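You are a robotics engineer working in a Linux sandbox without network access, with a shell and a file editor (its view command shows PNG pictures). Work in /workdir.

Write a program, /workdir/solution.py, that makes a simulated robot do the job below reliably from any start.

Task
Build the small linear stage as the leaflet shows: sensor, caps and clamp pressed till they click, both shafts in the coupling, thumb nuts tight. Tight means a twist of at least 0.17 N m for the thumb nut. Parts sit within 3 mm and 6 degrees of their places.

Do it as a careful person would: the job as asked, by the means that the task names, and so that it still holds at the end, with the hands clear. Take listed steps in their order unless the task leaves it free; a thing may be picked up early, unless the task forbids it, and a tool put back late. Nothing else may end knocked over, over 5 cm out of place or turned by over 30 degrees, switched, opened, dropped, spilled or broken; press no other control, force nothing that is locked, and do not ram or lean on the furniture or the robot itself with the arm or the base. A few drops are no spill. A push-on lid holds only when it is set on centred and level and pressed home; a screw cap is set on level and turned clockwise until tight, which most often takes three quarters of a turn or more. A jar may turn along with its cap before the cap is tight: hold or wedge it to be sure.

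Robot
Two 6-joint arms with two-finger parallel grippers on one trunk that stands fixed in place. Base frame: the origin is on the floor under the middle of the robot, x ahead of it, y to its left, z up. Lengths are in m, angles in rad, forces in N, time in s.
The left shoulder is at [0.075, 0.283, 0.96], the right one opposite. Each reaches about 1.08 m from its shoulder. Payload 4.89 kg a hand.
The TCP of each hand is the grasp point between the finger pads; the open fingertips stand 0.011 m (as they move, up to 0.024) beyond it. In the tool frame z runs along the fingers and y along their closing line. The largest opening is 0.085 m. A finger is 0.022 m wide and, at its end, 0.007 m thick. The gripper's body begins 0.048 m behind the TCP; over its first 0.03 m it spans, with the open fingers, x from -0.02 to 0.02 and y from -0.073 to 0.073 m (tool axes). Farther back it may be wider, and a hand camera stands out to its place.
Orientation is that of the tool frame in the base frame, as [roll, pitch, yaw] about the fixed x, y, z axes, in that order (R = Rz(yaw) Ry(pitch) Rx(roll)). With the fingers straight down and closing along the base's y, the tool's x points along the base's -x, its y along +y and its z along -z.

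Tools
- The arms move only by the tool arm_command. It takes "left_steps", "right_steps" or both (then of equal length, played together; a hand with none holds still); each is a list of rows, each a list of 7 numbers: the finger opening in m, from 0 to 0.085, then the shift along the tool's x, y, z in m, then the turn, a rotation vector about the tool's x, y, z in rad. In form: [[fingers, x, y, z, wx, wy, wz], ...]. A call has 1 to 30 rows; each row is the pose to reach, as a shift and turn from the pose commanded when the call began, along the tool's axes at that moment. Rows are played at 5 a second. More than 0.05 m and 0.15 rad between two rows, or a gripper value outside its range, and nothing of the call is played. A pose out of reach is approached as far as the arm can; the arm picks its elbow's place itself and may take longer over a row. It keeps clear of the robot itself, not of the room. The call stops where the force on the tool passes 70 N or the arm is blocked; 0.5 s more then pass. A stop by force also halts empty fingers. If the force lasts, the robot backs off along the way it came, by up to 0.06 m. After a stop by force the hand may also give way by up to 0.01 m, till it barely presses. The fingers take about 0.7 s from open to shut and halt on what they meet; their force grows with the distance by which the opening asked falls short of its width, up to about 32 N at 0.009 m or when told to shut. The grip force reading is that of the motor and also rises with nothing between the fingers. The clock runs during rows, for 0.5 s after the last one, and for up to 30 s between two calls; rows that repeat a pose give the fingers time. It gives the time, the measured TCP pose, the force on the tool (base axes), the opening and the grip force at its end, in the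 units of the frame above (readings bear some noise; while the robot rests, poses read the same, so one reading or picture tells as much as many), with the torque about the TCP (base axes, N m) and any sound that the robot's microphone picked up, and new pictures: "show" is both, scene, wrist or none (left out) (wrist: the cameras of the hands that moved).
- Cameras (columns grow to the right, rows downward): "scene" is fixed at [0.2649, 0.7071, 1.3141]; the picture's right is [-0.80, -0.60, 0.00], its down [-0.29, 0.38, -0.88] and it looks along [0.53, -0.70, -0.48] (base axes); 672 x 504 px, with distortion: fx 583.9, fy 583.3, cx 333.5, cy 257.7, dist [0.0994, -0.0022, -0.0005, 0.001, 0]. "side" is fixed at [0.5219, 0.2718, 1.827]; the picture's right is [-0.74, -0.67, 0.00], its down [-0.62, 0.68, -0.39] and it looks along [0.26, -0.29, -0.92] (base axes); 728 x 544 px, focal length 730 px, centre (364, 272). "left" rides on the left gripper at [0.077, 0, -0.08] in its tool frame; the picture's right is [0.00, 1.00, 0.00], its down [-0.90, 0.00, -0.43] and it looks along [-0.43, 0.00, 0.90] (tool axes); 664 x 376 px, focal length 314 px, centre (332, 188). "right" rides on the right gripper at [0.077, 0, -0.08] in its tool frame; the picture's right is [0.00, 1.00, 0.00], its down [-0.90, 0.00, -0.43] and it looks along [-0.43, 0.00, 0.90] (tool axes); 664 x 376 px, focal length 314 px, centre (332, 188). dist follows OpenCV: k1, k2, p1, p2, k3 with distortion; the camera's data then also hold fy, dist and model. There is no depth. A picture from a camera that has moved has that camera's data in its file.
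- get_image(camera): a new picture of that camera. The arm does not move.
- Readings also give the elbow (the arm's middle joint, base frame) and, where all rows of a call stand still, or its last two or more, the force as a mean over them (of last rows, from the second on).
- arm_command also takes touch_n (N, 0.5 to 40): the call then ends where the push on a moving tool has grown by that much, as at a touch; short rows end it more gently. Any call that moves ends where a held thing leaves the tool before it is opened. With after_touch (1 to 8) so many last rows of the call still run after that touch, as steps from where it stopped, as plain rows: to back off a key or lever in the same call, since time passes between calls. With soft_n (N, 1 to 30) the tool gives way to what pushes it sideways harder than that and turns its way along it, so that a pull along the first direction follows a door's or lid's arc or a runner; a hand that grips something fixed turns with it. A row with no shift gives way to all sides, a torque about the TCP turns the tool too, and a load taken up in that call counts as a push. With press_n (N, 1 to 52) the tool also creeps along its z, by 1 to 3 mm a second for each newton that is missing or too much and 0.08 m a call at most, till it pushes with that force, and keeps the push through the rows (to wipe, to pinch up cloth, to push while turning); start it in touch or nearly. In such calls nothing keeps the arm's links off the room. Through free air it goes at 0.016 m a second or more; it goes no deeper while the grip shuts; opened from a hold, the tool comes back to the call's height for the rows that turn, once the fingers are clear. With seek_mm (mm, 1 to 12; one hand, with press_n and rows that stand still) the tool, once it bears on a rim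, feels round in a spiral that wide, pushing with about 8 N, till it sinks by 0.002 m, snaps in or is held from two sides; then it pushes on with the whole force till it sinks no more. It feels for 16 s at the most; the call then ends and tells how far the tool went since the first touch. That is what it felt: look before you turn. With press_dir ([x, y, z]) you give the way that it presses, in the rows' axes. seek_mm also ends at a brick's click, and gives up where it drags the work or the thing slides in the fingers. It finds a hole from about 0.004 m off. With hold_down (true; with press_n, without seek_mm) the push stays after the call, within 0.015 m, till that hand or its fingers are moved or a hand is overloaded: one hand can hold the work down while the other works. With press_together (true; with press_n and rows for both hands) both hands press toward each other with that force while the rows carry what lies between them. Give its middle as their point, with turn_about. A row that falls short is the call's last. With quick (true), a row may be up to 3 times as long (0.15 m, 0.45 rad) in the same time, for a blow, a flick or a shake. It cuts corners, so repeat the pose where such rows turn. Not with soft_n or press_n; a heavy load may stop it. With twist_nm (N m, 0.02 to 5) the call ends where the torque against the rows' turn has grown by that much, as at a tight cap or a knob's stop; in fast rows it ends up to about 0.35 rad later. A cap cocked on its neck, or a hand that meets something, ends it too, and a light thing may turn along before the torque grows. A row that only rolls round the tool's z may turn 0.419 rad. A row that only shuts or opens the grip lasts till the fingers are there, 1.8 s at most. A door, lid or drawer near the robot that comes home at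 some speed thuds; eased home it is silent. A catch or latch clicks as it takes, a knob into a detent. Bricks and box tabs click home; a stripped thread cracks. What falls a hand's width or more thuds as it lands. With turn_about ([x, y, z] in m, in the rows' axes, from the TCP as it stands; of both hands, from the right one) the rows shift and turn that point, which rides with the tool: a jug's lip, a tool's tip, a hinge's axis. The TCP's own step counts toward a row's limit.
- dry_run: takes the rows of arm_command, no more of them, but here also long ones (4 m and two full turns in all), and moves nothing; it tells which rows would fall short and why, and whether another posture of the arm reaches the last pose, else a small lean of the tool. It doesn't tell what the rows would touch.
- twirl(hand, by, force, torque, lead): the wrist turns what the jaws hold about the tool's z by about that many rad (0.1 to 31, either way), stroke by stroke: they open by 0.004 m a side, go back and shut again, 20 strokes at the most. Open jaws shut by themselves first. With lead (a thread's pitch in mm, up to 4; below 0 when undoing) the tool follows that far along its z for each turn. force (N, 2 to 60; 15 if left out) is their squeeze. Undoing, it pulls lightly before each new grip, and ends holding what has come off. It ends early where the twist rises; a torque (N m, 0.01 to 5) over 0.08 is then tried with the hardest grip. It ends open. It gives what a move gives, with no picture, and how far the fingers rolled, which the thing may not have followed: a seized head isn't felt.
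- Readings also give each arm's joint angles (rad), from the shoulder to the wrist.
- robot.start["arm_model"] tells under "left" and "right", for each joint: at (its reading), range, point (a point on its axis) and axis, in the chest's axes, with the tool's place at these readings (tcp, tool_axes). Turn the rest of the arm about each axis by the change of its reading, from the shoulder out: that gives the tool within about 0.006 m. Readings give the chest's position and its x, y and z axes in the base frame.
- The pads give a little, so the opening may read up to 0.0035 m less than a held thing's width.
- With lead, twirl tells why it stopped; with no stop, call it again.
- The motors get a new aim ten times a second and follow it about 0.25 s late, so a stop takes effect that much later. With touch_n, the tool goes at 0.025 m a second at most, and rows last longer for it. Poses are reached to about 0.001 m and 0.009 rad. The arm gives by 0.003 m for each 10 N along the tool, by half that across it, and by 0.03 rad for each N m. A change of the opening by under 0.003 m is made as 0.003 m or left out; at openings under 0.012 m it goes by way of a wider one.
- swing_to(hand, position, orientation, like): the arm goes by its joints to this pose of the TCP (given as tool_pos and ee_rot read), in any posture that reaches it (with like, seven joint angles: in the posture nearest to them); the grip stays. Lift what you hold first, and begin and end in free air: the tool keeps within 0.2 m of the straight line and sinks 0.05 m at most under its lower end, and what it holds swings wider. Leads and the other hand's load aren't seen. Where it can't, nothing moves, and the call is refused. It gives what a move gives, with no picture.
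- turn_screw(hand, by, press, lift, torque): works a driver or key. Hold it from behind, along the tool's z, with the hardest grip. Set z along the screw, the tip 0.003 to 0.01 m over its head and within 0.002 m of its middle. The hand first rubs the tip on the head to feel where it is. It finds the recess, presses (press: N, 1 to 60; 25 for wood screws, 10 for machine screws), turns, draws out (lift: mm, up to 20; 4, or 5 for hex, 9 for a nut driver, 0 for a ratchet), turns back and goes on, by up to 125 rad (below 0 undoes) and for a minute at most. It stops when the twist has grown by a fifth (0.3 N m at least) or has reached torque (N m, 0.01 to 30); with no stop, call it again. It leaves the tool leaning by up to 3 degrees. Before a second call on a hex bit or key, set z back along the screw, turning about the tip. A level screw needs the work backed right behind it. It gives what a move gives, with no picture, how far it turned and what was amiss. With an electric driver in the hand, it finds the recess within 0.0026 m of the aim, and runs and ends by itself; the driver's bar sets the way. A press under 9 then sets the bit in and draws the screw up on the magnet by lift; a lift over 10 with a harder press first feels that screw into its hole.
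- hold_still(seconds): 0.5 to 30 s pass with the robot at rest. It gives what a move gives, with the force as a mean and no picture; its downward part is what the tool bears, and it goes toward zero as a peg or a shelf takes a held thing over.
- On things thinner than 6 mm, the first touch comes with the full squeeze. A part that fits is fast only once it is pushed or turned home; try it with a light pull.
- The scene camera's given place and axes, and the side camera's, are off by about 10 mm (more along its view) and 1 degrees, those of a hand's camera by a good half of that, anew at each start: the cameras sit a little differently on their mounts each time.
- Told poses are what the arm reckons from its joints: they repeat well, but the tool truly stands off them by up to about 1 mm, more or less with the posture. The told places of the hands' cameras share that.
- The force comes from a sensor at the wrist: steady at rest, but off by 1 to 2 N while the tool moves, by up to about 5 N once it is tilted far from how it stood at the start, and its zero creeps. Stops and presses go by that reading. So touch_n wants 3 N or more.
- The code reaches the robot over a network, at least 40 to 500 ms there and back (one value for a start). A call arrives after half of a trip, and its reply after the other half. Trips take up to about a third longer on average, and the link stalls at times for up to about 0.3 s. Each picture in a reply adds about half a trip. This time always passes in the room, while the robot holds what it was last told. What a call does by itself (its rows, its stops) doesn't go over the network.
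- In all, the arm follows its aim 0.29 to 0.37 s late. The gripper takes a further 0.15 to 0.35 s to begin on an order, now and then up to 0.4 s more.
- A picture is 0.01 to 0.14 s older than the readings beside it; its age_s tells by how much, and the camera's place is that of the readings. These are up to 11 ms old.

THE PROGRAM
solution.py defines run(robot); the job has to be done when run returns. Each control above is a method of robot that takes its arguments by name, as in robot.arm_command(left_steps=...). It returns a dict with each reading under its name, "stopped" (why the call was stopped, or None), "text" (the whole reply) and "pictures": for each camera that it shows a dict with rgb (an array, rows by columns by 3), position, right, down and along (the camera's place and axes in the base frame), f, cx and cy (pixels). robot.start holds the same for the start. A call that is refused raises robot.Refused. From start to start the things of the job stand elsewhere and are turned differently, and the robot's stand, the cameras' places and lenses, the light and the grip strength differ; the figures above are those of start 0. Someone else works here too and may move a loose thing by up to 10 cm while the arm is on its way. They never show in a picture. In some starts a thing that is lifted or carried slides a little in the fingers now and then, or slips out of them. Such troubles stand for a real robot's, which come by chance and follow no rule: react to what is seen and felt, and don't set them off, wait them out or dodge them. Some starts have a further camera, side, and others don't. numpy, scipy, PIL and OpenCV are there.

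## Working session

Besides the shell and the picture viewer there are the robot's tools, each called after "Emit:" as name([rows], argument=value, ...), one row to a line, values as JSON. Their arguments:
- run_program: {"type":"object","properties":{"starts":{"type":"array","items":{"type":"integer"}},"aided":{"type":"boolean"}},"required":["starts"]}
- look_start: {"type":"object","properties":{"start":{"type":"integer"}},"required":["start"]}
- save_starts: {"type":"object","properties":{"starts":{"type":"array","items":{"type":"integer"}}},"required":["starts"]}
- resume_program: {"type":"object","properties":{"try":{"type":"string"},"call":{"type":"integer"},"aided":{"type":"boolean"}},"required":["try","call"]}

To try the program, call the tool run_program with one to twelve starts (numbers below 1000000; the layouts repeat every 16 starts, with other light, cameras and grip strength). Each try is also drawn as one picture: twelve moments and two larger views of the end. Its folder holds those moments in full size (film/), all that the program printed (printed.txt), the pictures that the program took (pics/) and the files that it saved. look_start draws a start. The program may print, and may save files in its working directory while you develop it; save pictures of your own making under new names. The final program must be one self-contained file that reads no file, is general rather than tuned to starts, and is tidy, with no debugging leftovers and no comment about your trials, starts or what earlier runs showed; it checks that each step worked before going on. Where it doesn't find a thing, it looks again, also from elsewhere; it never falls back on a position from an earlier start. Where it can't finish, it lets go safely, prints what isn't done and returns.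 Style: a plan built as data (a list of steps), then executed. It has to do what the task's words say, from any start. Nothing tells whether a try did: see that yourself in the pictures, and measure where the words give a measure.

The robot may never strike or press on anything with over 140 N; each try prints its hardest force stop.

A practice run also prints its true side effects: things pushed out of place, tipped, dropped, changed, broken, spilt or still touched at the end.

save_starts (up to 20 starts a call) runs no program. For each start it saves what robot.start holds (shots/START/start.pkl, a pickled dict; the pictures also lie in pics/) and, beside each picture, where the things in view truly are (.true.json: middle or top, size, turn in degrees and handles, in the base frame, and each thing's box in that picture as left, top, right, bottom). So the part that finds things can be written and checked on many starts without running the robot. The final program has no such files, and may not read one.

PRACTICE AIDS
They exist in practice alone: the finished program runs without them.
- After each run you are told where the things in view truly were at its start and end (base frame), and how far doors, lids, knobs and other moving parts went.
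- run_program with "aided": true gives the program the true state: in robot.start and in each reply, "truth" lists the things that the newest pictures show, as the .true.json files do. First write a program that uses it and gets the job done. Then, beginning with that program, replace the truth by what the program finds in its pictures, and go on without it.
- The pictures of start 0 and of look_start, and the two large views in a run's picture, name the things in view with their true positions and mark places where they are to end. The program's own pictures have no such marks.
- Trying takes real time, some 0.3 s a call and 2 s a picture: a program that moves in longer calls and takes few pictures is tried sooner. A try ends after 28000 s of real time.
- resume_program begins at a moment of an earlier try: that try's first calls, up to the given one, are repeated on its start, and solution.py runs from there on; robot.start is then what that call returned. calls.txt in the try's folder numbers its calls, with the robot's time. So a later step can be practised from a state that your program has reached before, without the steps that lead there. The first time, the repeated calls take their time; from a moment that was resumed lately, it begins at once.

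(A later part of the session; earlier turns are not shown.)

```bash
cd /workdir && cat dev/src/50_grasp.py
```

```text
# ---------------------------------------------------------------- picking up and laying down

STOPOVER = 0.8
FLAT = 76 * DEG
IN_FINGERS = np.array([0.0005, 0.0005, 0.0003, 0.004, 0.008, 0.006])
SLID_IN_FINGERS = np.array([0.006, 0.0005, 0.006, 0.01, 0.2, 0.01])


def lean_of(tool):
    return np.arccos(np.clip(-tool[..., 2, 2], -1, 1))


class Hold(NamedTuple):
    """A way to hold a thing: with which hand and grasp and, for the thing at some place, at which tool pose."""
    cost: float
    hand: Hand
    grasp: Grasp
    tool: np.ndarray = None

    @property
    def way(self):
        return self.hand, self.grasp


def choices(cell, grasps):
    return [Hold(grasp.cost, hand, grasp) for grasp in grasps for hand in cell.hands]


def has_room(cell, thing, hold):
    """Whether the hand can come to a hold and shut there without touching anything but the faces that it grips."""
    _, hand, grasp, tool = hold
    return all(cell.free(hand, tool @ pose(-back * Z), grasp.opening, margin, thing)
               for back, margin in ((0, 1.2 * MM), (0.02, 1.2 * MM), (0.05, 3 * MM))) and not any(
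        touches((gripper(grasp.opening - shut), grasp.tool), (thing.kind.shape, pose()), MM) for shut in (0, 6 * MM))


def holds(cell, thing, place, options, lean_cost=1.5, most_lean=62 * DEG):
    """Those of the options that are free and in reach for a thing at this place, cheapest first."""
    poses, found, given = place @ np.array(thing.kind.symmetries), [], set()
    for hand in {option.hand for option in options}:
        own = [option for option in options if option.hand is hand]
        tools = (poses @ np.array([option.grasp.tool for option in own])[:, None]).reshape(-1, 4, 4)
        _, spare, roll, _ = hand.arm.posture(tools)
        costs = lean_cost * lean_of(tools) ** 2 + 0.02 * roll ** 2 + 10 * np.maximum(0.03 - spare, 0)
        for index in np.flatnonzero((lean_of(tools) < most_lean) & (spare > 0.012) & (abs(roll) < 155 * DEG)):
            option = own[index // len(poses)]
            found.append(Hold(option.cost + costs[index], hand, option.grasp, tools[index]))
    for hold in sorted(found, key=first_of):
        if hold.way not in given and has_room(cell, thing, hold):
            given.add(hold.way)
            yield hold


def far_holds(cell, thing):
    """A few holds on a thing that is hard to get at. They are askew to its faces, and do for bringing it nearer."""
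    kind, grasps = thing.kind, []
    for grasp, cant, skew in product(kind.grasps, np.arange(-5, 6) * 7 * DEG, np.arange(-5, 6) * 7 * DEG):
        if lean_of(thing.place @ grasp.tool) < 80 * DEG and np.hypot(cant, skew) < min(0.012 / grasp.width, 0.65):
            askew = grasp.askew(cant, skew)
            swing = thing.place[2, :3] @ np.cross(grasp.tool[:3, 1], askew.tool[:3, 1])
            if abs(swing) * kind.shape.radius < 0.02:
                grasps.append(askew)
    place = shifted(thing.place, max(TABLE_Z - lowest(*thing.body), 0) * Z)
    return holds(cell, thing, place, choices(cell, grasps), most_lean=FLAT)


def start_holds(cell, thing):
    """The holds on a thing where it lies, leaving out those that are much like one that has failed."""
    def fresh(hold):
        return not any(gap(hold.tool, miss)[0] < 8 * MM and abs(np.diag(miss[:3, :3].T @ hold.tool[:3, :3])).min() > 0.93
                       for miss in cell.misses)

    return (list(filter(fresh, holds(cell, thing, thing.place, choices(cell, thing.kind.grasps))))
            or list(islice(filter(fresh, far_holds(cell, thing)), 12)))


def clear_spots(cell, thing):
    """A few well separated places on the table with much room round them."""
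    low, high = cell.top
    grid = np.stack(np.meshgrid(np.arange(low[0] + 0.07, low[0] + 0.3, 0.02), np.arange(low[1] + 0.1, high[1] - 0.1, 0.02),
                                TABLE_Z + 4 * MM), -1).reshape(-1, 3)
    room = np.min([shape.distance(carry(inverse(place), grid)) for shape, place in cell.bodies(thing)], 0)
    room = np.minimum(room, grid[:, 0] - low[0])
    spots = []
    for index in np.argsort(abs(grid[:, 1]) / 20 - np.minimum(room, 0.1)):
        if room[index] > 0.04 and all(np.linalg.norm(grid[index] - spot) > 0.1 for spot in spots):
            spots.append(grid[index])
    return [spot * (1, 1, 0) for spot in spots[:7]]


def stops(cell, thing, turn):
    """The poses at which a thing, turned so, can lie on a clear spot."""
    for spot, yaw in product(clear_spots(cell, thing), range(0, 360, 30)):
        stop = pose(spot, yaw * DEG * Z) @ thing.kind.resting(turn)
        if not any(touches((thing.kind.shape, stop), body, 0.02) for body in cell.bodies(thing)):
            yield stop


def stopovers(cell, thing, turn, starts, ends):
    """The ways to lay a thing down, turned so, and take it anew: (cost, the first hold, the tool pose at the stop)."""
    for stop in stops(cell, thing, turn):
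        for down in islice(holds(cell, thing, stop, starts, most_lean=FLAT), 1):
            onward = next((hold.cost for hold in holds(cell, thing, stop, ends)), 20)
            way = gap(thing.place, stop)[0] + gap(stop, ends[0].tool)[0] - gap(thing.place, ends[0].tool)[0]
            start = next(start for start in starts if start.way == down.way)
            yield STOPOVER + down.cost + onward + way, start, down.tool


def plan_grasp(cell, thing, ends):
    """The hold to take a thing with to come to one of the end holds, and the tool pose at a stopover, if need be."""
    starts = start_holds(cell, thing)
    plans = [(start.cost + end.cost, start, None) for start, end in product(starts, ends) if start.way == end.way]
    if all(cost > STOPOVER + ends[0].cost for cost, *_ in plans):
        plans += stopovers(cell, thing, UPRIGHT, starts, ends)
    if starts and not plans:
        righting = {hold.way: hold._replace(cost=hold.grasp.cost) for stop in islice(stops(cell, thing, UPRIGHT), 6)
                    for hold in holds(cell, thing, stop, choices(cell, thing.kind.grasps), most_lean=FLAT)}
        for turn in thing.kind.tumbles if righting else ():
            plans += stopovers(cell, thing, turn, starts, list(righting.values()))
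    return min(plans, key=first_of, default=(0, None, None))[1:]


def fingertip_poses(cell, thing):
    """The (hand, tool pose) pairs at which the shut fingertips would bear on a thing's top, the steepest first."""
    shape, place = thing.body
    eye = carry(place, (shape.low + shape.high) / 2) + 0.2 * Z
    top = eye - Z * min(shape.cast(carry(inverse(place), eye), -place[2:3, :3])[0][0], 0.2)
    for lean, yaw, roll, hand in product(range(0, 76, 15), (0, 30, -30, 70, -70), (0, 90, -90, 140, -140), cell.hands):
        tool = downward((0, 0, 0), yaw * DEG, -lean * DEG * Y) @ pose(turn=roll * DEG * Z)
        corners = carry(tool, gripper(0).corners)
        yield hand, shifted(tool, top - corners[corners[:, 2] < corners[:, 2].min() + 0.3 * MM].mean(0))


def drag_clear(cell, thing):
    """Drags a thing that no grasp gets at toward a place where one does, with the fingertips pressed on its top."""
    options = choices(cell, thing.kind.grasps)
    for shift in (length * way for length in (0.025, 0.05, 0.1, 0.16) for way in SIDEWAYS):
        if cell.bumps(thing, [shift]) or not any(holds(cell, thing, shifted(thing.place, 0.7 * shift), options)):
            continue
        for hand, tool in fingertip_poses(cell, thing):
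            if all(cell.free(hand, shifted(tool, way), 0, MM, thing) for way in (0.012 * Z, 0, shift / 2, shift)):
                hand.grip = 0
                cell.travel(hand, shifted(tool, 0.012 * Z))
                hand.push(-0.018 * Z, 4)
                hand.play(hand.route([shifted(hand.aim, shift)], np.linalg.norm(shift) / 24), press_n=4 + thing.kind.heft,
                          press_dir=(-hand.aim[2, :3]).tolist())
                thing.place = shifted(thing.place, shift)
                return hand.move(shifted(hand.aim, 0.012 * Z))
    raise Trouble(f"no hand gets at the {thing.kind.name}")


def take_hold(cell, thing, hold):
    """Shuts the fingers on a thing, after a last look at it from just above."""
    _, hand, grasp, tool = hold
    shape, held = thing.kind.shape, inverse(tool) @ thing.place
    hand.grip = grasp.opening
    cell.travel(hand, shifted(tool, -0.05 * tool[:3, 2]))
    views, others = [hand.look()], cell.bodies(thing)
    place = fit(*thing.body, views, others)
    if judge(shape, place, views, others) < 0.25 or gap(place, thing.place)[0] > 5 * MM:
        raise Trouble(f"the {thing.kind.name} is no longer where it was")
    thing.place = shifted(thing.place, (place[:3, 3] - thing.place[:3, 3]) * (1, 1, 0))
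    tool = thing.place @ inverse(held)
    hand.move(shifted(tool, -0.045 * tool[:3, 2]))
    if hand.edge_to(tool[:3, 3], 6):
        hand.set_grip(0)
    if not -3.5 * MM < hand.opening - grasp.width < 3.5 * MM + grasp.slack or hand.grip:
        cell.misses.append(tool)
        hand.release()
        raise Trouble(f"the fingers did not close on the {thing.kind.name} as they should")
    hand.load = thing
    hand.taken = hand.held = shifted(inverse(grasp.tool), (inverse(hand.tool) @ tool)[:3, 3] * (1, 0, 1))


def withdraw(hand, shift):
    """Draws the load away gently, and lets go of one that holds fast or takes something else along."""
    start, name = hand.aim[:3, 3], hand.load.kind.name
    if not hand.edge_to(start + shift, 7) or hand.burden - hand.free_burden > 3 + hand.load.kind.heft:
        hand.edge_to(start, 10)
        hand.release()
        raise Trouble(f"the {name} is stuck")


def lift(cell, hand):
    """Lifts the load, after drawing it out from under whatever lies over it."""
    ways = [[0.025 * Z]] + [[length * way + 0.5 * MM * Z, 0.025 * Z] for length in (0.012, 0.024) for way in SIDEWAYS]
    ways = ways if cell.bumps(hand.load, ways[0]) else ways[:1]
    for shift in min(ways, key=lambda way: cell.bumps(hand.load, way)):
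        withdraw(hand, shift)


def measure_load(cell, hand, view):
    """Measures how the load sits in the fingers: as it was taken, unless the view shows that it has slid."""
    shape, others, axes = hand.load.kind.shape, cell.bodies(hand.load), hand.tool[:3, :3]
    place = fit(shape, hand.tool @ hand.taken, [view], others, IN_FINGERS, axes)
    unmoved = np.less(gap(place, hand.tool @ hand.taken), (1.7 * MM, 2.5 * DEG)).all()
    found = [(judge(shape, place, [view], others) + (0.15 if unmoved else -0.15), place)]
    for x, z, turn in ((0, 0, 0), *product((0, -5, 5), (0, 5), (0, -12, 12))):
        start = hand.tool @ nudged(hand.held, np.array([x * MM, 0, z * MM, 0, turn * DEG, 0]))
        place = fit(shape, start, [view], others, SLID_IN_FINGERS, axes, reach=10)
        found.append((judge(shape, place, [view], others), place))
        if max(found, key=first_of)[0] > 0.6:
            break
    hand.load.place = max([(0.3, hand.tool @ hand.held), *found], key=first_of)[1]
    hand.held = inverse(hand.tool) @ hand.load.place


def lower(hand, place, force):
    """Pushes the load down toward a place with this force. Returns how high over it the load stays."""
    hand.push((place[2, 3] - hand.load.place[2, 3] - force * GIVE - 4 * MM) * Z, force)
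    return hand.load.place[2, 3] - place[2, 3]


def set_down(hand, place):
    """Lets the load down onto a place, past what rubs on the way. Returns whether it got there."""
    heights = [np.inf, np.inf]
    for force in (4, 8, 12, 16):
        heights.append(lower(hand, place, force))
        if heights[-1] < 2.8 * MM or heights[-1] > heights[-3] - 0.6 * MM:
            break
    return heights[-1] < 4.2 * MM


def lay_down(cell, hand, place):
    """Sets the load down at a place on the table and lets go."""
    thing = hand.load
    cell.travel(hand, shifted(place, 0.03 * Z) @ inverse(hand.held))
    measure_load(cell, hand, hand.look())
    hand.move(shifted(place, 0.01 * Z) @ inverse(hand.held))
    set_down(hand, place)
    hand.release()
    thing.place = place


def lay_aside(cell, hand):
    """Lays the load down, much as it is held, at the nearest clear spot."""
    thing, kind, options = hand.load, hand.load.kind, []
    for cost, turn in ((0, UPRIGHT), *[(1, tumble) for tumble in kind.tumbles], (2, turn_of(thing.place))):
        for stop in stops(cell, thing, turn):
            tool = min((stop @ symmetry @ inverse(hand.held) for symmetry in kind.symmetries), key=lean_of)
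            drop = max(TABLE_Z + 0.1 * MM - lowest(gripper(hand.opening), tool), 0)
            options.append((cost + np.dot(gap(tool, hand.aim), (1, 0.2)) + lean_of(tool) + 200 * drop, shifted(tool, drop * Z)))
    for _, tool in sorted(options, key=first_of):
        if cell.free(hand, tool, hand.opening + SPARE_OPENING, 0, thing):
            return lay_down(cell, hand, tool @ hand.held)
    raise Trouble(f"there is no room to lay down the {kind.name}")


def fetch(cell, thing, ends):
    """Grips a thing with one of these holds, first dragging it or laying it down elsewhere where need be."""
    for _ in range(7):
        cell.find(thing)
        hold, stop = plan_grasp(cell, thing, ends)
        if hold is None:
            drag_clear(cell, thing)
            continue
        take_hold(cell, thing, hold)
        if stop is None:
            return hold.hand
        lift(cell, hold.hand)
        lay_down(cell, hold.hand, stop @ inverse(hold.grasp.tool))
    raise Trouble(f"the {thing.kind.name} could not be taken the right way")
```

```bash
cd /workdir && cat dev/src/00_head.py dev/src/30_arm.py dev/src/40_cell.py
```

```text
"""Builds the small linear stage of the leaflet with two arms and their hand cameras.

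Every part is modelled as a few convex prisms. The models are fitted to the edges in the hand
cameras' pictures: on the table, in the fingers and, as a check, in place on the bed. PLAN, at the
end of the file, lists the leaflet's steps; run() carries them out.

Shapes are drawn in mm; everything else is in m, rad, N and s. Poses are 4 x 4 matrices.
"""
from contextlib import suppress
from copy import copy
from dataclasses import dataclass, replace
from functools import cached_property, lru_cache
from itertools import islice, product
from operator import itemgetter
from typing import NamedTuple

import cv2
import numpy as np
from scipy.ndimage import gaussian_filter
from scipy.spatial.transform import Rotation

MM = 0.001
DEG = np.pi / 180
QUARTER = 90 * DEG
TABLE_Z = 0.74
X, Y, Z = np.eye(3)
first_of = itemgetter(0)


class Trouble(Exception):
    """Something did not go as it should; the step may be tried again."""


# ---------------------------------------------------------------- poses

def pose(place=(0, 0, 0), turn=(0, 0, 0)):
    """The pose with this place and this rotation vector."""
    out = np.eye(4)
    out[:3, :3] = cv2.Rodrigues(np.array(turn, float))[0]
    out[:3, 3] = place
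    return out


def inverse(frame):
    out = np.eye(4)
    out[:3, :3] = frame[:3, :3].T
    out[:3, 3] = -frame[:3, 3] @ frame[:3, :3]
    return out


def carry(frame, points):
    """Points of a frame in that frame's parent."""
    return np.asarray(points) @ frame[:3, :3].T + frame[:3, 3]


def shifted(frame, shift):
    """A pose moved along its parent's axes."""
    out = frame.copy()
    out[:3, 3] += shift
    return out


def turn_of(frame):
    return Rotation.from_matrix(frame[:3, :3]).as_rotvec()


def nudged(place, change):
    """A pose shifted, and turned about its own origin, in its parent's axes."""
    return pose(place[:3, 3] + change[:3], change[3:]) @ shifted(place, -place[:3, 3])


def gap(a, b):
    """The distance and the angle between two poses."""
    cosine = (np.sum(a[:3, :3] * b[:3, :3]) - 1) / 2
    return np.linalg.norm(a[:3, 3] - b[:3, 3]), np.arccos(np.clip(cosine, -1, 1))


DOWN = pose(turn=np.pi * Y)
SIDEWAYS = [carry(pose(turn=angle * DEG * Z), -X) for angle in sorted(range(-150, 181, 30), key=abs)]


def downward(place, yaw=0.0, lean=(0.0, 0.0, 0.0)):
    """A tool pose with the fingers down. At yaw 0 the camera looks away from the robot."""
    return pose(place, yaw * Z) @ pose(turn=lean) @ DOWN


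def unit(vectors):
    return vectors / (np.linalg.norm(vectors, axis=-1, keepdims=True) + 1e-12)


# ---------------------------------------------------------------- arms

GIVE = 0.6 * MM
PLAY = np.repeat([0.6 * MM, 0.3 * DEG], 3)
CLICKS, POP = ("snap", "click"), "pop"


class Arm:
    """An arm's geometry, in the posture that it has at the start."""

    def __init__(self, model, chest):
        points, axes = np.array(model["point"]) + chest, np.array(model["axis"])
        tcp, across = np.array(model["tcp"]) + chest, axes[1]
        self.base = points[0]
        self.upper, self.fore = (np.linalg.norm(np.cross(points[a] - points[b], across)) for a, b in ((3, 1), (4, 3)))
        self.hand = np.linalg.norm(np.cross(tcp - points[5], axes[5]))
        wrist = points[5] + axes[5] * (axes[5] @ (tcp - points[5]))
        self.wrist = np.linalg.norm(np.cross(wrist - points[4], across))
        self.aside = (wrist - self.base) @ across

    def posture(self, tool):
        """For one tool pose or many: the arm's heading, spare reach, last joint's roll and wrist joints' places."""
        third = tool[..., :3, 3] - self.hand * tool[..., :3, 2]
        x, y, _ = (third - self.base).T
        heading = np.arctan2(y, x) - np.arcsin(np.clip(self.aside / np.hypot(x, y), -1, 1))
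        across = np.array([-np.sin(heading), np.cos(heading), 0 * heading]).T
        ahead = unit(np.cross(tool[..., :3, 2], across))
        second = third - self.wrist * ahead
        first = second - self.aside * across
        spare = self.upper + self.fore - np.linalg.norm(first - self.base, axis=-1)
        roll = np.arctan2(-np.sum(tool[..., :3, 1] * ahead, -1), -np.sum(tool[..., :3, 0] * ahead, -1))
        return heading, spare, roll, np.array([first, second, third])

    def reaches(self, tool):
        _, spare, roll, _ = self.posture(tool)
        return spare > 0.005 and abs(roll) < 165 * DEG

    def split(self, tool):
        """A tool pose as the arguments of downward(), with the yaw counted the way that the wrist can turn."""
        heading = self.posture(tool)[0]
        *_, z, w = Rotation.from_matrix((tool @ inverse(DOWN))[:3, :3]).as_quat()
        yaw = heading + (2 * np.arctan2(z, w) - heading + np.pi) % (2 * np.pi) - np.pi
        return np.r_[tool[:3, 3], yaw, turn_of(pose(turn=-yaw * Z) @ tool @ inverse(DOWN))]


class Hand:
    """One arm's motions, readings and camera.

    aim is the commanded pose of the tool and tool the measured one. load is the thing in the fingers;
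    taken and held are its poses in the tool's frame, as it was gripped and as it was last seen.
    burden is the downward force on the tool, and free_burden what that last was in free air.
    """

    def __init__(self, robot, name):
        self.robot, self.name = robot, name
        self.arm = Arm(robot.start["arm_model"][name], np.array(robot.start["chest position"]))
        self.home = downward((0.55, 1.25 * self.arm.base[1], TABLE_Z + 0.3))
        self.mount = self.table_colour = None
        self.grip = OPEN
        self.load = self.taken = self.held = None
        self.note(robot.start)
        self.look()
        self.aim, self.free_burden = self.tool, self.burden

    def note(self, reply):
        """Takes the readings from a reply."""
        self.tool = pose(reply[f"{self.name}_tool_pos"], Rotation.from_euler("xyz", reply[f"{self.name}_ee_rot"]).as_rotvec())
        self.opening = reply[f"{self.name}_grip_width"]
        self.stopped = reply.get("stopped") or ""
        self.burden = -reply[f"{self.name}_wrist_force"][2]
        if self.load:
            self.load.place = self.tool @ self.held
            for sound in str(reply.get("heard")).split(", "):
                if sound in (*CLICKS, POP):
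                    self.load.sound = sound

    def order(self, control, **arguments):
        try:
            reply = control(**arguments)
        except self.robot.Refused as refusal:
            raise Trouble(f"the {self.name} arm refused an order: {refusal}") from refusal
        self.note(reply)
        return reply

    def look(self):
        picture = self.robot.get_image(camera=self.name)["pictures"][self.name]
        if self.mount is None:
            axes = Rotation.from_matrix(np.c_[picture["right"], picture["down"], picture["along"]])
            self.mount = inverse(self.tool) @ pose(picture["position"], axes.as_rotvec())
        return View(self, picture, self.tool, self.opening)

    def play(self, poses, **options):
        """Plays tool poses as the rows of one call. Returns whether the call was stopped."""
        steps = [inverse(self.aim) @ goal for goal in poses]
        rows = [[float(value) for value in (self.grip, *step[:3, 3], *turn_of(step))] for step in steps]
        self.order(self.robot.arm_command, **{f"{self.name}_steps": rows}, **options)
        if "on the row's line" in self.stopped:
            way = unit(poses[-1][:3, 3] - self.aim[:3, 3])
            nearest = min(poses, key=lambda row: gap(row, self.tool))
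            self.aim = shifted(nearest, way * (way @ (self.tool[:3, 3] - nearest[:3, 3])))
        else:
            self.aim = self.tool if self.stopped or "press_n" in options else poses[-1]
        if self.load and (self.opening < 5 * MM or "left the tool" in self.stopped):
            lost, self.load = self.load, None
            lost.place, lost.fell = shifted(lost.place, (lost.kind.resting()[2, 3] - lost.place[2, 3]) * Z), True
            raise Trouble(f"the {lost.kind.name} slipped out of the fingers")
        return bool(self.stopped)

    def route(self, goals, step):
        """The poses, a row apart, on the straight legs through these goals."""
        poses, start = [], self.arm.split(self.aim)
        for goal in goals:
            change = self.arm.split(goal) - start
            turn = abs(change[3]) + np.linalg.norm(change[4:])
            count = int(max(np.linalg.norm(change[:3]) / step, turn / 0.14)) + 1
            for share in np.arange(1, count + 1) / count:
                row = start + share * change
                poses.append(downward(row[:3], row[3], row[4:]))
            start = start + change
        return poses

    def move(self, *goals, step=0.012):
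        """Moves through the goals, in free air, and corrects the reckoned aim by where the tool comes to rest."""
        poses = self.route(goals, step)
        for first in range(0, len(poses), 24):
            stretch = poses[first:first + 24]
            if self.play(stretch + stretch[-1:]):
                raise Trouble(f"the {self.name} arm was stopped: {self.stopped}")
            error = np.r_[self.tool[:3, 3] - self.aim[:3, 3], turn_of(self.tool @ inverse(self.aim))]
            self.aim, self.free_burden = nudged(self.aim, error - 0.7 * np.clip(error, -PLAY, PLAY)), self.burden

    def push(self, shift, force, step=1.5 * MM):
        """Moves straight until the push has grown by this force, and eases off there. Returns whether it has."""
        count = min(int(np.linalg.norm(shift) / step) + 1, 30)
        return self.play([shifted(self.aim, shift * (row + 1) / count) for row in range(count)], touch_n=force)

    def edge_to(self, point, force):
        """Moves straight to a point, unless something resists with this force twice. Returns whether it got there."""
        return not all(self.push(point - self.aim[:3, 3], force, step=4 * MM) for _ in range(2))

        self.grip = min(opening, OPEN)
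        self.play([self.aim])

    def twirl(self, **arguments):
        """Turns what is between the fingers about the tool's axis. Returns how far the fingers rolled."""
        reply = self.order(self.robot.twirl, hand=self.name, force=20, **arguments)
        self.aim, self.grip = self.tool, self.opening
        return reply["fingers rolled"]

    def release(self):
        """Opens the fingers a little and draws them back."""
        self.load = None
        self.set_grip(self.grip or self.opening + 9 * MM)
        self.move(shifted(self.aim, -0.035 * self.aim[:3, 2]))


# ---------------------------------------------------------------- the table and the ways across it

SURE = 0.4
CRUISE = TABLE_Z + 0.1
DETOURS = np.array([(0, 0, 0), (-10, 0, 0), (-22, 0, 0), (-3, 5, 0), (-3, -5, 0), (-16, 9, 0), (-16, -9, 0)]) / 100
LOOKOUTS = {"right": ((0.70, -0.55, 0), (0.86, -0.50, 12), (0.80, -0.17, 12), (0.68, -0.15, 0)),
            "left": ((0.68, 0.33, 0), (0.84, 0.40, 12), (0.80, 0.10, 12))}


def lowest(shape, place):
    return carry(place, shape.corners)[:, 2].min()


class Cell:
    """The two hands and what is known of the things on the table. misses are tool poses at which a grasp failed."""

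    def __init__(self, robot, parts):
        self.hands = [Hand(robot, name) for name in LOOKOUTS]
        self.things = {name: Thing(KINDS[name.split()[-1]]) for name in ("bed", "leaflet", "rest", *parts)}
        self.bed = self.things["bed"]
        self.top, self.misses = None, []

    def bodies(self, *but):
        """The (shape, pose) pairs of the things whose places are known."""
        known = [thing for thing in self.things.values() if thing.place is not None and not thing.doubted]
        return [thing.body for thing in known if thing not in but]

    def stage(self, *but):
        """The bed and the parts that are fitted to it, as one shape."""
        parts = [thing for thing in self.things.values() if thing.seat is not None and thing not in but]
        return Shape(*BED.prisms, *[prism.moved(part.seat) for part in parts for prism in part.kind.shape.prisms])

    def join(self, thing, seat):
        """Notes a part as one with the bed, at this pose on it."""
        thing.place, thing.seat = None, seat
        self.bed.kind = replace(self.bed.kind, shape=self.stage())

    def separate(self, thing):
        """Notes a part as loose."""
        if thing.seat is not None:
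            thing.place, thing.seat = self.bed.place @ thing.seat, None
            self.bed.kind = replace(self.bed.kind, shape=self.stage())

    @property
    def lookers(self):
        """The hands to look with: one that holds something stays over the table."""
        return [hand for hand in self.hands if hand.load] or self.hands

    def free(self, hand, tool, opening, margin, *but):
        """Whether the hand reaches this pose and stays that far from the table and the things."""
        if not hand.arm.reaches(tool) or lowest(gripper(opening), tool) < TABLE_Z + margin:
            return False
        wrist = hand.arm.posture(tool)[3]
        return wrist[:, 2].min() > TABLE_Z + 0.09 and not any(
            touches((gripper(opening), tool), (shape, place), margin)
            or shape.distance(carry(inverse(place), wrist)).min() < 0.065 + 2 * margin for shape, place in self.bodies(*but))

    def bumps(self, thing, shifts):
        """How often a thing would be inside others, looked at every few mm of these shifts, one after another."""
        place, count = thing.place, 0
        for shift in shifts:
            parts = int(np.linalg.norm(shift) / (4 * MM))
            for _ in range(parts):
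                place = shifted(place, shift / parts)
                count += any(touches((thing.kind.shape, place), body, -1.5 * MM) for body in self.bodies(thing))
        return count

    def passable(self, hand, goals):
        """Whether the hand and its load get through these goals; the room they need shrinks toward both ends."""
        for tool in hand.route(goals, 0.015):
            margin = min(0.012, 0.25 * min(gap(tool, end)[0] for end in (hand.aim, goals[-1])) - 0.01)
            if not self.free(hand, tool, max(hand.grip, hand.opening), margin, hand.load):
                return False
            if hand.load and any(touches((hand.load.kind.shape, tool @ hand.held), body, margin)
                                 for body in self.bodies(hand.load)):
                return False
        return True

    def raised(self, hand, tool, height=CRUISE, most=1.0):
        """A pose lifted, by so much at most, till hand and load are at this height, and drawn back into reach."""
        bottom = lowest(gripper(hand.opening), tool)
        if hand.load:
            bottom = min(bottom, lowest(hand.load.kind.shape, tool @ hand.held))
        tool = shifted(tool, np.clip(height - bottom, 0, most) * Z)
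        inward = unit((hand.arm.base - hand.arm.posture(tool)[3][0]) * (1, 1, 0))
        return shifted(tool, inward * 1.2 * max(0.011 - hand.arm.posture(tool)[1], 0))

    def travel(self, hand, goal):
        """Parks the other hand, and takes this one up, across and down to the goal; failing that, it feels its way up."""
        for other in self.hands:
            if other is not hand and goal is not hand.home and gap(other.aim, other.home)[0] > 0.02:
                self.travel(other, other.home)
        detours = sorted(product(DETOURS, repeat=2), key=np.linalg.norm)
        for (first, second), height in product(detours, (CRUISE, CRUISE + 0.05)):
            goals = [self.raised(hand, hand.aim, height, 0.03), self.raised(hand, shifted(hand.aim, first), height),
                     self.raised(hand, shifted(goal, second), height), self.raised(hand, goal, height, 0.03), goal]
            if self.passable(hand, goals):
                return hand.move(*goals, step=0.025 if hand.load else 0.04)
        hand.grip = hand.grip and hand.opening
        hand.edge_to(self.raised(hand, hand.aim, CRUISE + 0.1, 0.05)[:3, 3], 8)
        raise Trouble(f"the {hand.name} hand finds no free way")

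    def look_from(self, hand, tool):
        hand.grip = hand.grip if hand.load else OPEN
        self.travel(hand, tool)
        return hand.look()

    def look_at(self, shape, place, round_by=0.0):
        """A view of a shape's place from near by, from as far round by this angle as a hand gets."""
        middle = carry(place, (shape.low + shape.high) / 2)
        hands = sorted(self.lookers, key=lambda hand: np.linalg.norm(middle - hand.arm.base))
        for share, farther, hand, yaw, lean in product((1, 0.5, 0), (0, 0.06, 0.14), hands, (0, -30, 30), range(0, 40, 8)):
            tool = downward(middle, yaw * DEG + share * round_by, -lean * DEG * Y)
            camera = tool @ hand.mount
            tool = shifted(tool, middle - camera[:3, 3] - (0.21 + 0.4 * shape.radius + farther) * camera[:3, 2])
            if self.free(hand, tool, OPEN, 0.015, hand.load):
                return self.look_from(hand, tool)
        raise Trouble("there is no free place to look from")

    def look_round(self, hand):
        """The views from all of a hand's lookouts."""
        return [self.look_from(hand, downward((x, y, TABLE_Z + 0.32), 0, -lean * DEG * Y))
                for x, y, lean in LOOKOUTS[hand.name]]

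    def sighted(self, thing, place, views):
        """Notes where the views show a thing. It keeps its way up, unless it has fallen and they show otherwise."""
        def merit(way):
            kept = way[:3, 2] @ (Z if thing.place is None else thing.place[:3, 2])
            return kept + thing.fell * edges_borne_out(thing.kind.shape, way, views, self.bodies(thing))

        thing.place = max((place, place @ DOWN), key=merit) if thing.kind.two_faced else place
        thing.doubted = False

    def spot(self, thing, views, within=2.0):
        """Searches the views for a thing, lying any way, near its last place. Returns whether it was found."""
        kind, others = thing.kind, self.bodies(thing)

        def region(reach):
            return self.top if thing.place is None else np.clip(thing.place[:2, 3] + [[-reach], [reach]], *self.top)

        found = [(SURE, None)] + detect(kind, [kind.resting(floor=floor) for floor in {kind.floor, 0.0}], views,
                                        region(within), others)
        if max(found, key=first_of)[0] < kind.plain or thing.doubted:
            found += detect(kind, [kind.resting(turn) for turn in kind.tumbles], views, region(within), others)
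        if max(found, key=first_of)[0] < kind.plain and len(views) > 1 and thing.place is not None and thing is not self.bed:
            ground = Shape(box(TABLE, *np.transpose(self.top) / MM, (-20, -1)), box(GREY, both(2000), both(2000), (-30, -20)))
            fallen = detect_fallen(kind, views, region(0.17 + kind.shape.radius), [*others, (ground, pose(TABLE_Z * Z))])
            found += [(0.8 * score + 0.2 * SURE, place) for score, place in fallen]
        _, place = max(found, key=first_of)
        if place is not None:
            self.sighted(thing, place, views)
        return place is not None

    def survey(self):
        """Finds the table, the things on it and the true places of the hands' cameras."""
        views = {hand: self.look_round(hand) for hand in self.hands}
        everything = sum(views.values(), [])
        for hand in self.hands:
            find_pads(hand, views[hand])
            calibrate(hand, views[hand], [])
        self.top = table_top(everything)
        things = sorted(self.things.values(), key=lambda thing: list(KINDS).index(thing.kind.name))
        steady = [thing for thing in things if self.spot(thing, everything) and thing.kind.shape is not LEAFLET]
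        for hand in self.hands:
            calibrate(hand, views[hand], steady)
        for thing in things:
            if thing.place is None:
                any(self.spot(thing, [view]) for view in reversed(everything))

    def review(self, view, *but):
        """Looks for each loose thing that this view should show, and does not, near where it was."""
        for thing in self.things.values():
            if thing.place is None or thing in but or thing.kind.shape is LEAFLET:
                continue
            shape, others = thing.kind.shape, self.bodies(thing)
            if any(edge.share > 0.4 for edge in outlines([view], *thing.body, others)):
                if judge(shape, fit(*thing.body, [view], others), [view], others) < 0.25:
                    self.spot(thing, [view], within=0.13)

    def inspect(self, thing):
        """Looks for a thing at its last place from near by, and from three sides if in doubt. Returns whether it was found."""
        for _ in range(3):
            last, views = thing.place, []
            for turn in (0, 70, -70):
                views.append(self.look_at(*thing.body, turn * DEG))
                self.review(views[-1], thing, views[-1].hand.load)
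                score, place = best_way_round(thing.kind, last, views, self.bodies(thing))
                if score > thing.kind.plain and not thing.doubted:
                    self.sighted(thing, place, views)
                    return True
            if not self.spot(thing, views, within=0.3):
                break
            if gap(last, thing.place)[0] < 0.03:
                return True
        return False

    def find(self, thing):
        """Finds a loose thing: where it was last, else from the lookouts."""
        if thing.place is None or not self.inspect(thing):
            if not any(self.spot(thing, self.look_round(hand)) and self.inspect(thing) for hand in self.lookers):
                raise Trouble(f"the {thing.kind.name} is nowhere to be seen")
```

```bash
cd /workdir && cat dev/trace.py dev/inject.py dev/short.py dev/ed.py dev/endchk.py; ls runs 2>/dev/null | tail -20; ls
```

```text
# ======================= DEV TRACE
import builtins as _b, pickle as _pk, re as _re, time as _t, traceback as _tb, sys as _sys
_log=open('log.txt','w'); _shots=open('shots.pk','wb')
def log(*a): _b.print(*a,file=_log,flush=True)
def print(*a): log('PRINT',*a); _b.print(*a)
np.set_printoptions(suppress=True,linewidth=220,precision=1)
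_TK={'stage bed':'bed','small carriage':'carriage','lead screw':'screw','stepper motor':'motor','shaft coupling':'coupling','stage plate':'plate','limit sensor':'sensor','bearing cap':'cap','motor clamp':'clamp','thumb nut':'nut','parts rest':'rest','leaflet':'leaflet'}
def _tp(t):
    n=t['name']; T=pose(t['centre'],t['yaw']*DEG*Z)
    return T@pose({'stage bed':(0,0,-.038),'small carriage':(0,0,-.0265),'lead screw':(.003,0,0),'stepper motor':(-.008,0,0),'parts rest':(0,0,-.008),'leaflet':(0,0,-.133)}.get(n,(0,0,0)))
def _p(T): return 'None' if T is None else f'{T[:3,3]*1000}{turn_of(T)/DEG}'
class _W:
    t=0; cell=None; truth=None; n=0; pic=0
    def __init__(s,r): s.r=r; s.start=r.start; s.Refused=r.Refused
    def __getattr__(s,n):
        def f(**k):
            o=getattr(s.r,n)(**k); _W.n+=1; _W.o=o; _W.t=o.get('time_s') or _W.t
            if o.get('truth'): _W.truth=o['truth']
            opt={a:b for a,b in k.items() if 'steps' not in a}
            if n!='get_image' and (opt or o['stopped'] or o.get('heard')):
                h=k.get('hand') or ('left' if 'left_steps' in k else 'right')
                ex={a:o[a] for a in o if not _re.match(r'(left|right|chest|time_s|truth|text|stopped|pictures)',a)}
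                st=o['stopped'] and _re.sub(r'\((left|right) hand\): the force on the tool changed.*','touch',o['stopped'])
                if st or ex or opt.get('touch_n') not in (6,7): log('      #',_W.n,h[0],opt,'F',o[h+'_wrist_force'],'M',o[h+'_moment'],'w',o[h+'_grip_width'],st,ex or '')
            return o
        return f
def _tr(thing):
    c=[t for t in _W.truth or [] if _TK[t['name']]==thing.kind.name]
    if not c or thing.place is None: return ''
    t=min(c,key=lambda t:gap(_tp(t),thing.place)[0]); b=[_tp(t) for t in _W.truth if t['name']=='stage bed']
    return f" | true err {(thing.place[:3,3]-_tp(t)[:3,3])*1000} tilt {t['tilt']}"+(f" on bed {carry(inverse(b[0]),_tp(t)[:3,3])*1000}" if b and thing.kind.name!='bed' else '')
def _wrap(owner,name,after=None,before=None):
    g=globals(); f=getattr(owner,name) if owner else g.get(name)
    if f is None: return
    def w(*a,**k):
        if before: before(*a,**k)
        r=f(*a,**k)
        if after: after(r,*a,**k)
        return r
    setattr(owner,name,w) if owner else g.__setitem__(name,w)
def _look(v,h):
    p=dict(_W.o['pictures'][h.name]); p['rgb']=cv2.imencode('.png',p['rgb'])[1]; c=_W.cell
    _pk.dump(dict(hand=h.name,pic=p,tool=v.tool,opening=v.opening,truth=_W.o.get('truth'),mount=h.mount,colour=h.table_colour,call=_W.n,tag=_sys._getframe(2).f_code.co_name,
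        things=c and {n:(h.tool@h.held if t is h.load else t.place,t.seat) for n,t in c.things.items()},load=c and [n for n,t in c.things.items() if t is h.load],top=c and c.top,hands=c and [{k:getattr(x,k) for k in ('mount','table_colour','grip','taken','held','aim','tool','opening')} for x in c.hands]),_shots); _shots.flush(); v.n=_W.pic; _W.pic+=1
_J=[0]
def _rel(T): return _p(inverse(_W.cell.bed.place)@T)
_wrap(Hand,'look',_look)
_wrap(None,'judge',lambda r,*a,**k:_J.__setitem__(0,round(float(r),2)))
_wrap(Cell,'survey',lambda r,c:log('survey',*[_p(inverse(pose((.077,0,-.08),-np.arcsin(.431)*Y)@pose(turn=QUARTER*Z))@h.mount) for h in c.hands],'missing',[n for n,t in c.things.items() if t.place is None],'bed',_p(c.bed.place)),lambda c:setattr(_W,'cell',c))
_wrap(Cell,'spot',lambda r,c,t,v,within=2:len(v)<7 and log('   spot',t.kind.name,r,_p(t.place),'pics',[x.n for x in v],_tr(t)))
_wrap(Cell,'inspect',lambda r,c,t,*a:log('   inspect',t.kind.name,r,_p(t.place),'pic',_W.pic-1,_tr(t)))
_wrap(None,"drag_clear",lambda r,c,t:log("   DRAGGED",_p(t.place)),lambda c,t:log("   DRAG",t.kind.name,_p(t.place)))
_wrap(None,"withdraw",None,lambda h,s:abs(s[:2]).max()>.005 and log("   withdraw",s*1000))
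_wrap(None,"plan_grasp",lambda r,*a:r[0] and log('   grasp',r[0].hand.name,'w',r[0].grasp.width,'cost',round(r[0].grasp.cost,2),'lean',round(lean_of(r[0].tool)/DEG),'roll',round(r[0].hand.arm.posture(r[0].tool)[2]/DEG),'spare',round(r[0].hand.arm.posture(r[0].tool)[1]*1000),'stop',r[1] is not None and f'{r[1][:3,3]*1000} {round(lean_of(r[1])/DEG)}'))
_wrap(None,'draw_bed_nearer',lambda r,c,s:log('   DRAWN bed',_p(c.bed.place)),lambda c,s:log('   DRAW bed',_p(c.bed.place)))
_wrap(None,'held_in_place',lambda r,c,h,s:log('   held_in_place',r,_rel(h.load.place),'spare',round(h.arm.posture(h.tool)[1]*1000)))
_H=[0]
_wrap(None,'measure_load',lambda r,c,h,v:log('   load pic',v.n,'score',_J[0],'d',(h.held[:3,3]-h.taken[:3,3])*1000,turn_of(h.held@inverse(h.taken))/DEG,'w',h.opening,_tr(h.load)))
_wrap(None,'measure_bed',lambda r,c,v:log('   bed',r,_J[0],'d',_p(inverse(_H[0])@c.bed.place),_tr(c.bed)),lambda c,v:_H.__setitem__(0,c.bed.place))
_wrap(Hand,'push',lambda r,h,*a,**k:h.load and (r or a[1]!=7) and log('      at',_rel(h.load.place)))
def _onbed():
    b=[_tp(t) for t in _W.truth or [] if t['name']=='stage bed']
    if not b: return ''
    o=[(_TK[t['name']],carry(inverse(b[0]),_tp(t)[:3,3])*1000) for t in _W.truth]
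    return ' '.join(f'{n}{p}' for n,p in o if n in('carriage','screw','coupling','motor','plate','nut') and abs(p[1])<40 and abs(p[0])<171)
_wrap(None,'measure_seat',lambda r,c,t,v:log('   SEATED',t.kind.name,r,_J[0],t.seat[:3,3]*1000,'pic',v.n,'|',_onbed()))
_wrap(Hand,'twirl',lambda r,h,**k:log('      twirled to',_rel(h.tool),'roll',round(h.arm.posture(h.tool)[2]/DEG)))
_wrap(None,'see_through',None,lambda c,s,*a:log('STEP',s.action.__name__,s.part,'call',_W.n,'t',_W.t,'cpu',round(_t.process_time())))
_wrap(Trouble,'__init__',lambda r,s,m:log('TROUBLE',m[:150],'score',_J[0],'pic',_W.pic-1,'call',_W.n))
_run=run
def run(robot):
    try: _run(_W(robot))
    except Exception: log(_tb.format_exc()); _b.print('EXC',_tb.format_exc().splitlines()[-1])
    log('END cpu',round(_t.process_time()),'calls',_W.n,'pics',_W.pic)

# ======================= DEV: let go of the load at random moments, to practise the recovery
_I=dict(fuse=None,left=8,rng=None,p=.35)
def _arm_fuse(r,c,t,hold):
    if _I['rng'] is None: _I['rng']=np.random.default_rng(int(abs(c.bed.place[0,3])*1e6))
    _I['fuse']=int(_I['rng'].integers(0,30)) if t is not c.bed and _I['left'] and _I['rng'].random()<_I['p'] else None
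_wrap(None,'take_hold',_arm_fuse)
_play0=Hand.play
def _play(h,poses,**o):
    if h.load and _I['fuse'] is not None and not o:
        _I['fuse']-=len(poses)
        if _I['fuse']<0:
            k=len(poses)+_I['fuse']; poses=(poses+poses[-1:]*3)[:k+3]; _I['fuse']=None; _I['left']-=1
            st=[inverse(h.aim)@g for g in poses]
            rows=[[float(v) for v in (0 if i<k else min(h.opening+.012,.085),*s[:3,3],*turn_of(s))] for i,s in enumerate(st)]
            h.order(h.robot.arm_command,**{h.name+'_steps':rows}); h.aim=poses[-1]
            log('INJECT drop',h.load.kind.name,_rel(h.load.place))
            return _play0(h,[h.aim]*6)
    return _play0(h,poses,**o)
Hand.play=_play
_st=see_through; _skip=set()
def see_through(c,s):
    if s.part in _skip: return
    try: _st(c,s)
    except Trouble as e:
        log('TROUBLE FATAL',e); _skip.add(s.part)
        if s.part in('carriage','screw','plate'): raise

_P=[s.part for s in PLAN]; PLAN=PLAN[1:9]
_ci=Cell.__init__
Cell.__init__=lambda c,r,p:_ci(c,r,_P)
_V={}
def _var(c):
    y=c.bed.place[1,3]; x=c.bed.place[0,3]
    return _V.setdefault('v','A' if x>.878 else 'B' if x>.84 else 'C')
_hip=held_in_place
def held_in_place(c,h,s):
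    r=_hip(c,h,s); v=_var(c)
    if r and 'done' not in _V:
        if v=='A' and s.part=='motor': _V['done']=1; log('INJECT A'); return False
        if v!='A' and s.part=='coupling': _V['done']=0; log('INJECT',v); h.push(-(9 if v=='B' else 17)*MM*c.bed.place[:3,0],8,step=MM)
    return r
_lg=let_go_and_check
def let_go_and_check(c,h,s):
    if _V.get('done')==0: _V['done']=1; return let_go(c,h,s.seat)
    return _lg(c,h,s)
def sub(f,*pairs):
    s=open('/workdir/dev/src/'+f).read()
    for a,b in pairs:
        assert a in s,a
        s=s.replace(a,b)
    open('/workdir/dev/src/'+f,'w').write(s)
import sys,numpy as np
N='carriage screw coupling motor plate sensor cap cap clamp nut nut'.split()
G={'carriage':[(55,0)],'screw':[(52,0)],'coupling':[(-64.3,0)],'motor':[(-108,0)],'plate':[(55,0)],'sensor':[(121,-27)],'cap':[(-37,0),(159,0)],'clamp':[(-111,0)],'nut':[(37,-20),(73,20)]}
for l in sys.stdin:
    v=list(map(float,l.split())); st,b,a,P=int(v[0]),np.array(v[1:3]),np.radians(v[3]),np.reshape(v[4:],(-1,2))
    Q=(P-b)@np.array([[np.cos(a),-np.sin(a)],[np.sin(a),np.cos(a)]])
    E=[min((q-g for g in G[n]),key=np.linalg.norm) for n,q in zip(N,Q)]
    print(st,'worst %.1f'%max(map(np.linalg.norm,E)),' '.join(f'{n[:4]}{e[0]:+.1f},{e[1]:+.1f}' for n,e in zip(N,E)))
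021_start133
021_start134
021_start135
022_start33335
022_start482110
022_start5000
022_start5001
022_start5002
022_start5003
022_start650003
022_start71237
022_start777777
022_start812340
022_start90412
022_start999983
023_start5002
024_start124
024_start128
024_start131
024_start5002
dev
pics
runs
shots
solution.py
start0
```

```bash
cd /workdir && cat dev/src/17_kinds.py && cat dev/sum.py
```

```text
# ---------------------------------------------------------------- kinds of things

SPARE_OPENING = 12 * MM
UPRIGHT = (0, 0, 0)


def turns(axis, count):
    return [pose(turn=2 * np.pi * k / count * axis) for k in range(count)]


@dataclass(eq=False)
class Grasp:
    """The tool's pose in a part's frame, the part's width there, and whether it can be fitted when held so.

    Where the pads are askew to the part's faces, the part takes up more than its width, by slack.
    """
    tool: np.ndarray
    width: float
    fits: bool
    cost: float
    slack: float = 0.0

    @property
    def opening(self):
        return min(self.width + self.slack + SPARE_OPENING, OPEN)

    def askew(self, cant, skew):
        """This grasp turned about the fingertips: canted about the tool's x and skewed about its z."""
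        end = pose((tip(self.width) - 4 * MM) * Z)
        deeper = pose(max(self.width / 2 * abs(np.sin(cant)) - 2.5 * MM, 0) * Z)
        angle = np.hypot(cant, skew)
        return Grasp(self.tool @ end @ pose(turn=(cant, 0, skew)) @ inverse(end) @ deeper, self.width, False,
                     self.cost + 5 * angle, (self.width + 0.02 * np.sin(angle)) / np.cos(angle) - self.width)


def pinches(width, depth, yaws, x=0, y=0, z=0, fits=True, cost=0.0):
    """The grasps, at every lean, with the fingertips about depth beyond the point (x, y, z); mm and degrees."""
    point, ahead = np.array([x, y, z]) * MM, depth * MM - tip(width * MM)
    return [Grasp(downward(point, yaw * DEG, lean * DEG * Y) @ pose((ahead - less * MM) * Z), width * MM, fits,
                  cost + 0.06 * less)
            for yaw, lean, less in product(yaws, range(-180, 180, 15), (0, 1.5, 3))]


@dataclass(eq=False)
class Kind:
    """A shape, the turns that leave it the same, its grasps, and the turns that lay it on its other sides.

    floor is the height of its place on the parts rest, and plain the score that a clear view of it exceeds.
    A two-faced part looks much the same upside down, but fits only the right way up.
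    """
    name: str
    shape: Shape
    symmetries: list
    grasps: list = ()
    tumbles: tuple = ()
    floor: float = 0.0
    plain: float = 0.7
    two_faced: bool = False

    @property
    def heft(self):
        """The most that it can weigh."""
        return 7e4 * np.prod(self.shape.high - self.shape.low)

    def resting(self, turn=UPRIGHT, floor=0.0):
        """The pose in which the shape, turned so, lies at the origin of a floor this high over the table."""
        turned = pose(turn=turn)
        return shifted(turned, (TABLE_Z + floor - carry(turned, self.shape.corners)[:, 2].min()) * Z)

    def gap(self, a, b):
        """The distance and the angle between two poses of this shape."""
        return min((gap(a, b @ symmetry) for symmetry in self.symmetries), key=lambda both_gaps: both_gaps[1])


@dataclass(eq=False)
class Thing:
    """A thing with its pose, while it is loose and that is known, or with its pose on the bed once it is fitted.

    The pose of a doubted thing only tells where to begin looking for it. sound is the last one that its catch made.
    """
    kind: Kind
    place: np.ndarray = None
    seat: np.ndarray = None
    fell: bool = False
    doubted: bool = False
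    sound: str = ""

    @property
    def body(self):
        return self.kind.shape, self.place


ALONG, ACROSS = (0, 180), (90, -90)
BED_GRASPS = sum([pinches(76, 4, ALONG, x=x, z=10, cost=abs(x) / 500) for x in (-158, -64, -12, 0, 115, 136)]
                 + [pinches(16, 4, ACROSS, x=x, y=14 * s, z=34, cost=1 + abs(x) / 500) for x in BLOCKS_X for s in SIDES], [])
SCREW_GRASPS = sum([pinches(10, 8, (0,), x=41), pinches(10, 8, (180,), x=-41), pinches(22, 4, ALONG, fits=False, cost=1)]
                   + [pinches(10, 5, ALONG, x=x, fits=False, cost=1 + abs(x) / 50) for x in (-70, -24, 24, 70)], [])
KINDS = {kind.name: kind for kind in (
    Kind("bed", BED, turns(Z, 1), BED_GRASPS, plain=0.58),
    Kind("leaflet", LEAFLET, turns(Z, 1)),
    Kind("rest", REST, turns(Z, 2)),
    Kind("carriage", CARRIAGE, turns(Z, 2), pinches(50, 8, ACROSS, z=24) + pinches(56, 8, ALONG, z=24),
         (QUARTER * X, QUARTER * Y)),
    Kind("motor", MOTOR, turns(X, 4), pinches(42, 10, ALONG, x=-20) + pinches(42, -1, ALONG, fits=False, cost=0.5),
         (-QUARTER * Y,)),
    Kind("plate", PLATE, turns(Z, 2), pinches(58, 3.5, ALONG) + pinches(58, -1, ALONG, fits=False, cost=0.3),
         (QUARTER * Y, 2 * QUARTER * Y), floor=16 * MM, two_faced=True),
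    Kind("screw", SCREW, turns(X, 4), SCREW_GRASPS, plain=0.5),
    Kind("clamp", CLAMP, turns(Z, 2), pinches(16, 5, ACROSS) + pinches(60, 0, ALONG, fits=False, cost=0.3),
         (QUARTER * Y, QUARTER * X, 2 * QUARTER * Y), two_faced=True),
    Kind("cap", CAP, turns(Z, 2), pinches(16, 5, ACROSS) + pinches(42, 0, ALONG, fits=False, cost=0.3),
         (QUARTER * Y, QUARTER * X, 2 * QUARTER * Y), two_faced=True),
    Kind("coupling", COUPLING, [a @ b for a in turns(X, 24) for b in turns(Z, 2)],
         pinches(21, 4.5, ALONG) + pinches(30, 4.5, ACROSS, fits=False), (QUARTER * Y,), floor=5.5 * MM, plain=0.58),
    Kind("nut", NUT, turns(Z, 24), pinches(22, 6, (0,), z=3) + pinches(22, 5, (0,), z=-1, fits=False, cost=0.3),
         (QUARTER * Y, 2 * QUARTER * Y)),
    Kind("sensor", SENSOR, turns(Z, 2), pinches(14, 6, ACROSS, z=7) + pinches(12, 6, ALONG, z=7)
         + pinches(14, 1, ACROSS, fits=False, cost=0.3) + pinches(12, 1, ALONG, fits=False, cost=0.3),
         (QUARTER * X, QUARTER * Y, 2 * QUARTER * X), two_faced=True))}


import sys,glob,re,collections
for f in sorted(glob.glob(f'runs/{sys.argv[1]}*/log.txt')):
    L=open(f).read().splitlines(); out=[]; steps=[]
    for l in L:
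        m=re.match(r'STEP (\w+) (.*) call (\d+)',l)
        if m: steps.append([m[1][:5]+' '+m[2],int(m[3]),collections.Counter()])
        if l.startswith('TROUBLE') and steps: steps[-1][2][re.sub(r' score.*','',l[8:]).replace('the ','').replace(' out of fingers','')[:60]]+=1
        if steps and re.search(r'SEATED \w+ False|held_in_place False|inspect \w+ False|DRAG |withdraw|DRAW ',l): steps[-1][2][l.split()[0]+'-']+=1
        m=re.search(r"'heard': '([^']*)'",l)
        if m and m[1] not in('snap','thud') and steps: steps[-1][2]['HEARD '+m[1]]+=1
    end=re.search(r'calls (\d+)',L[-1]); ends=[s[1] for s in steps[1:]]+[int(end[1]) if end else 0]
    print(f.split('/')[1],'OK' if any('is built' in l for l in L) and not any('FATAL' in l for l in L) else 'FAILED',L[-1][4:],'|',' | '.join(f"{n} {e-c}"+(' '+'; '.join(f'{k} x{v}' for k,v in t.items()) if t else '') for (n,c,t),e in zip(steps,ends) if t or e-c>42))
```

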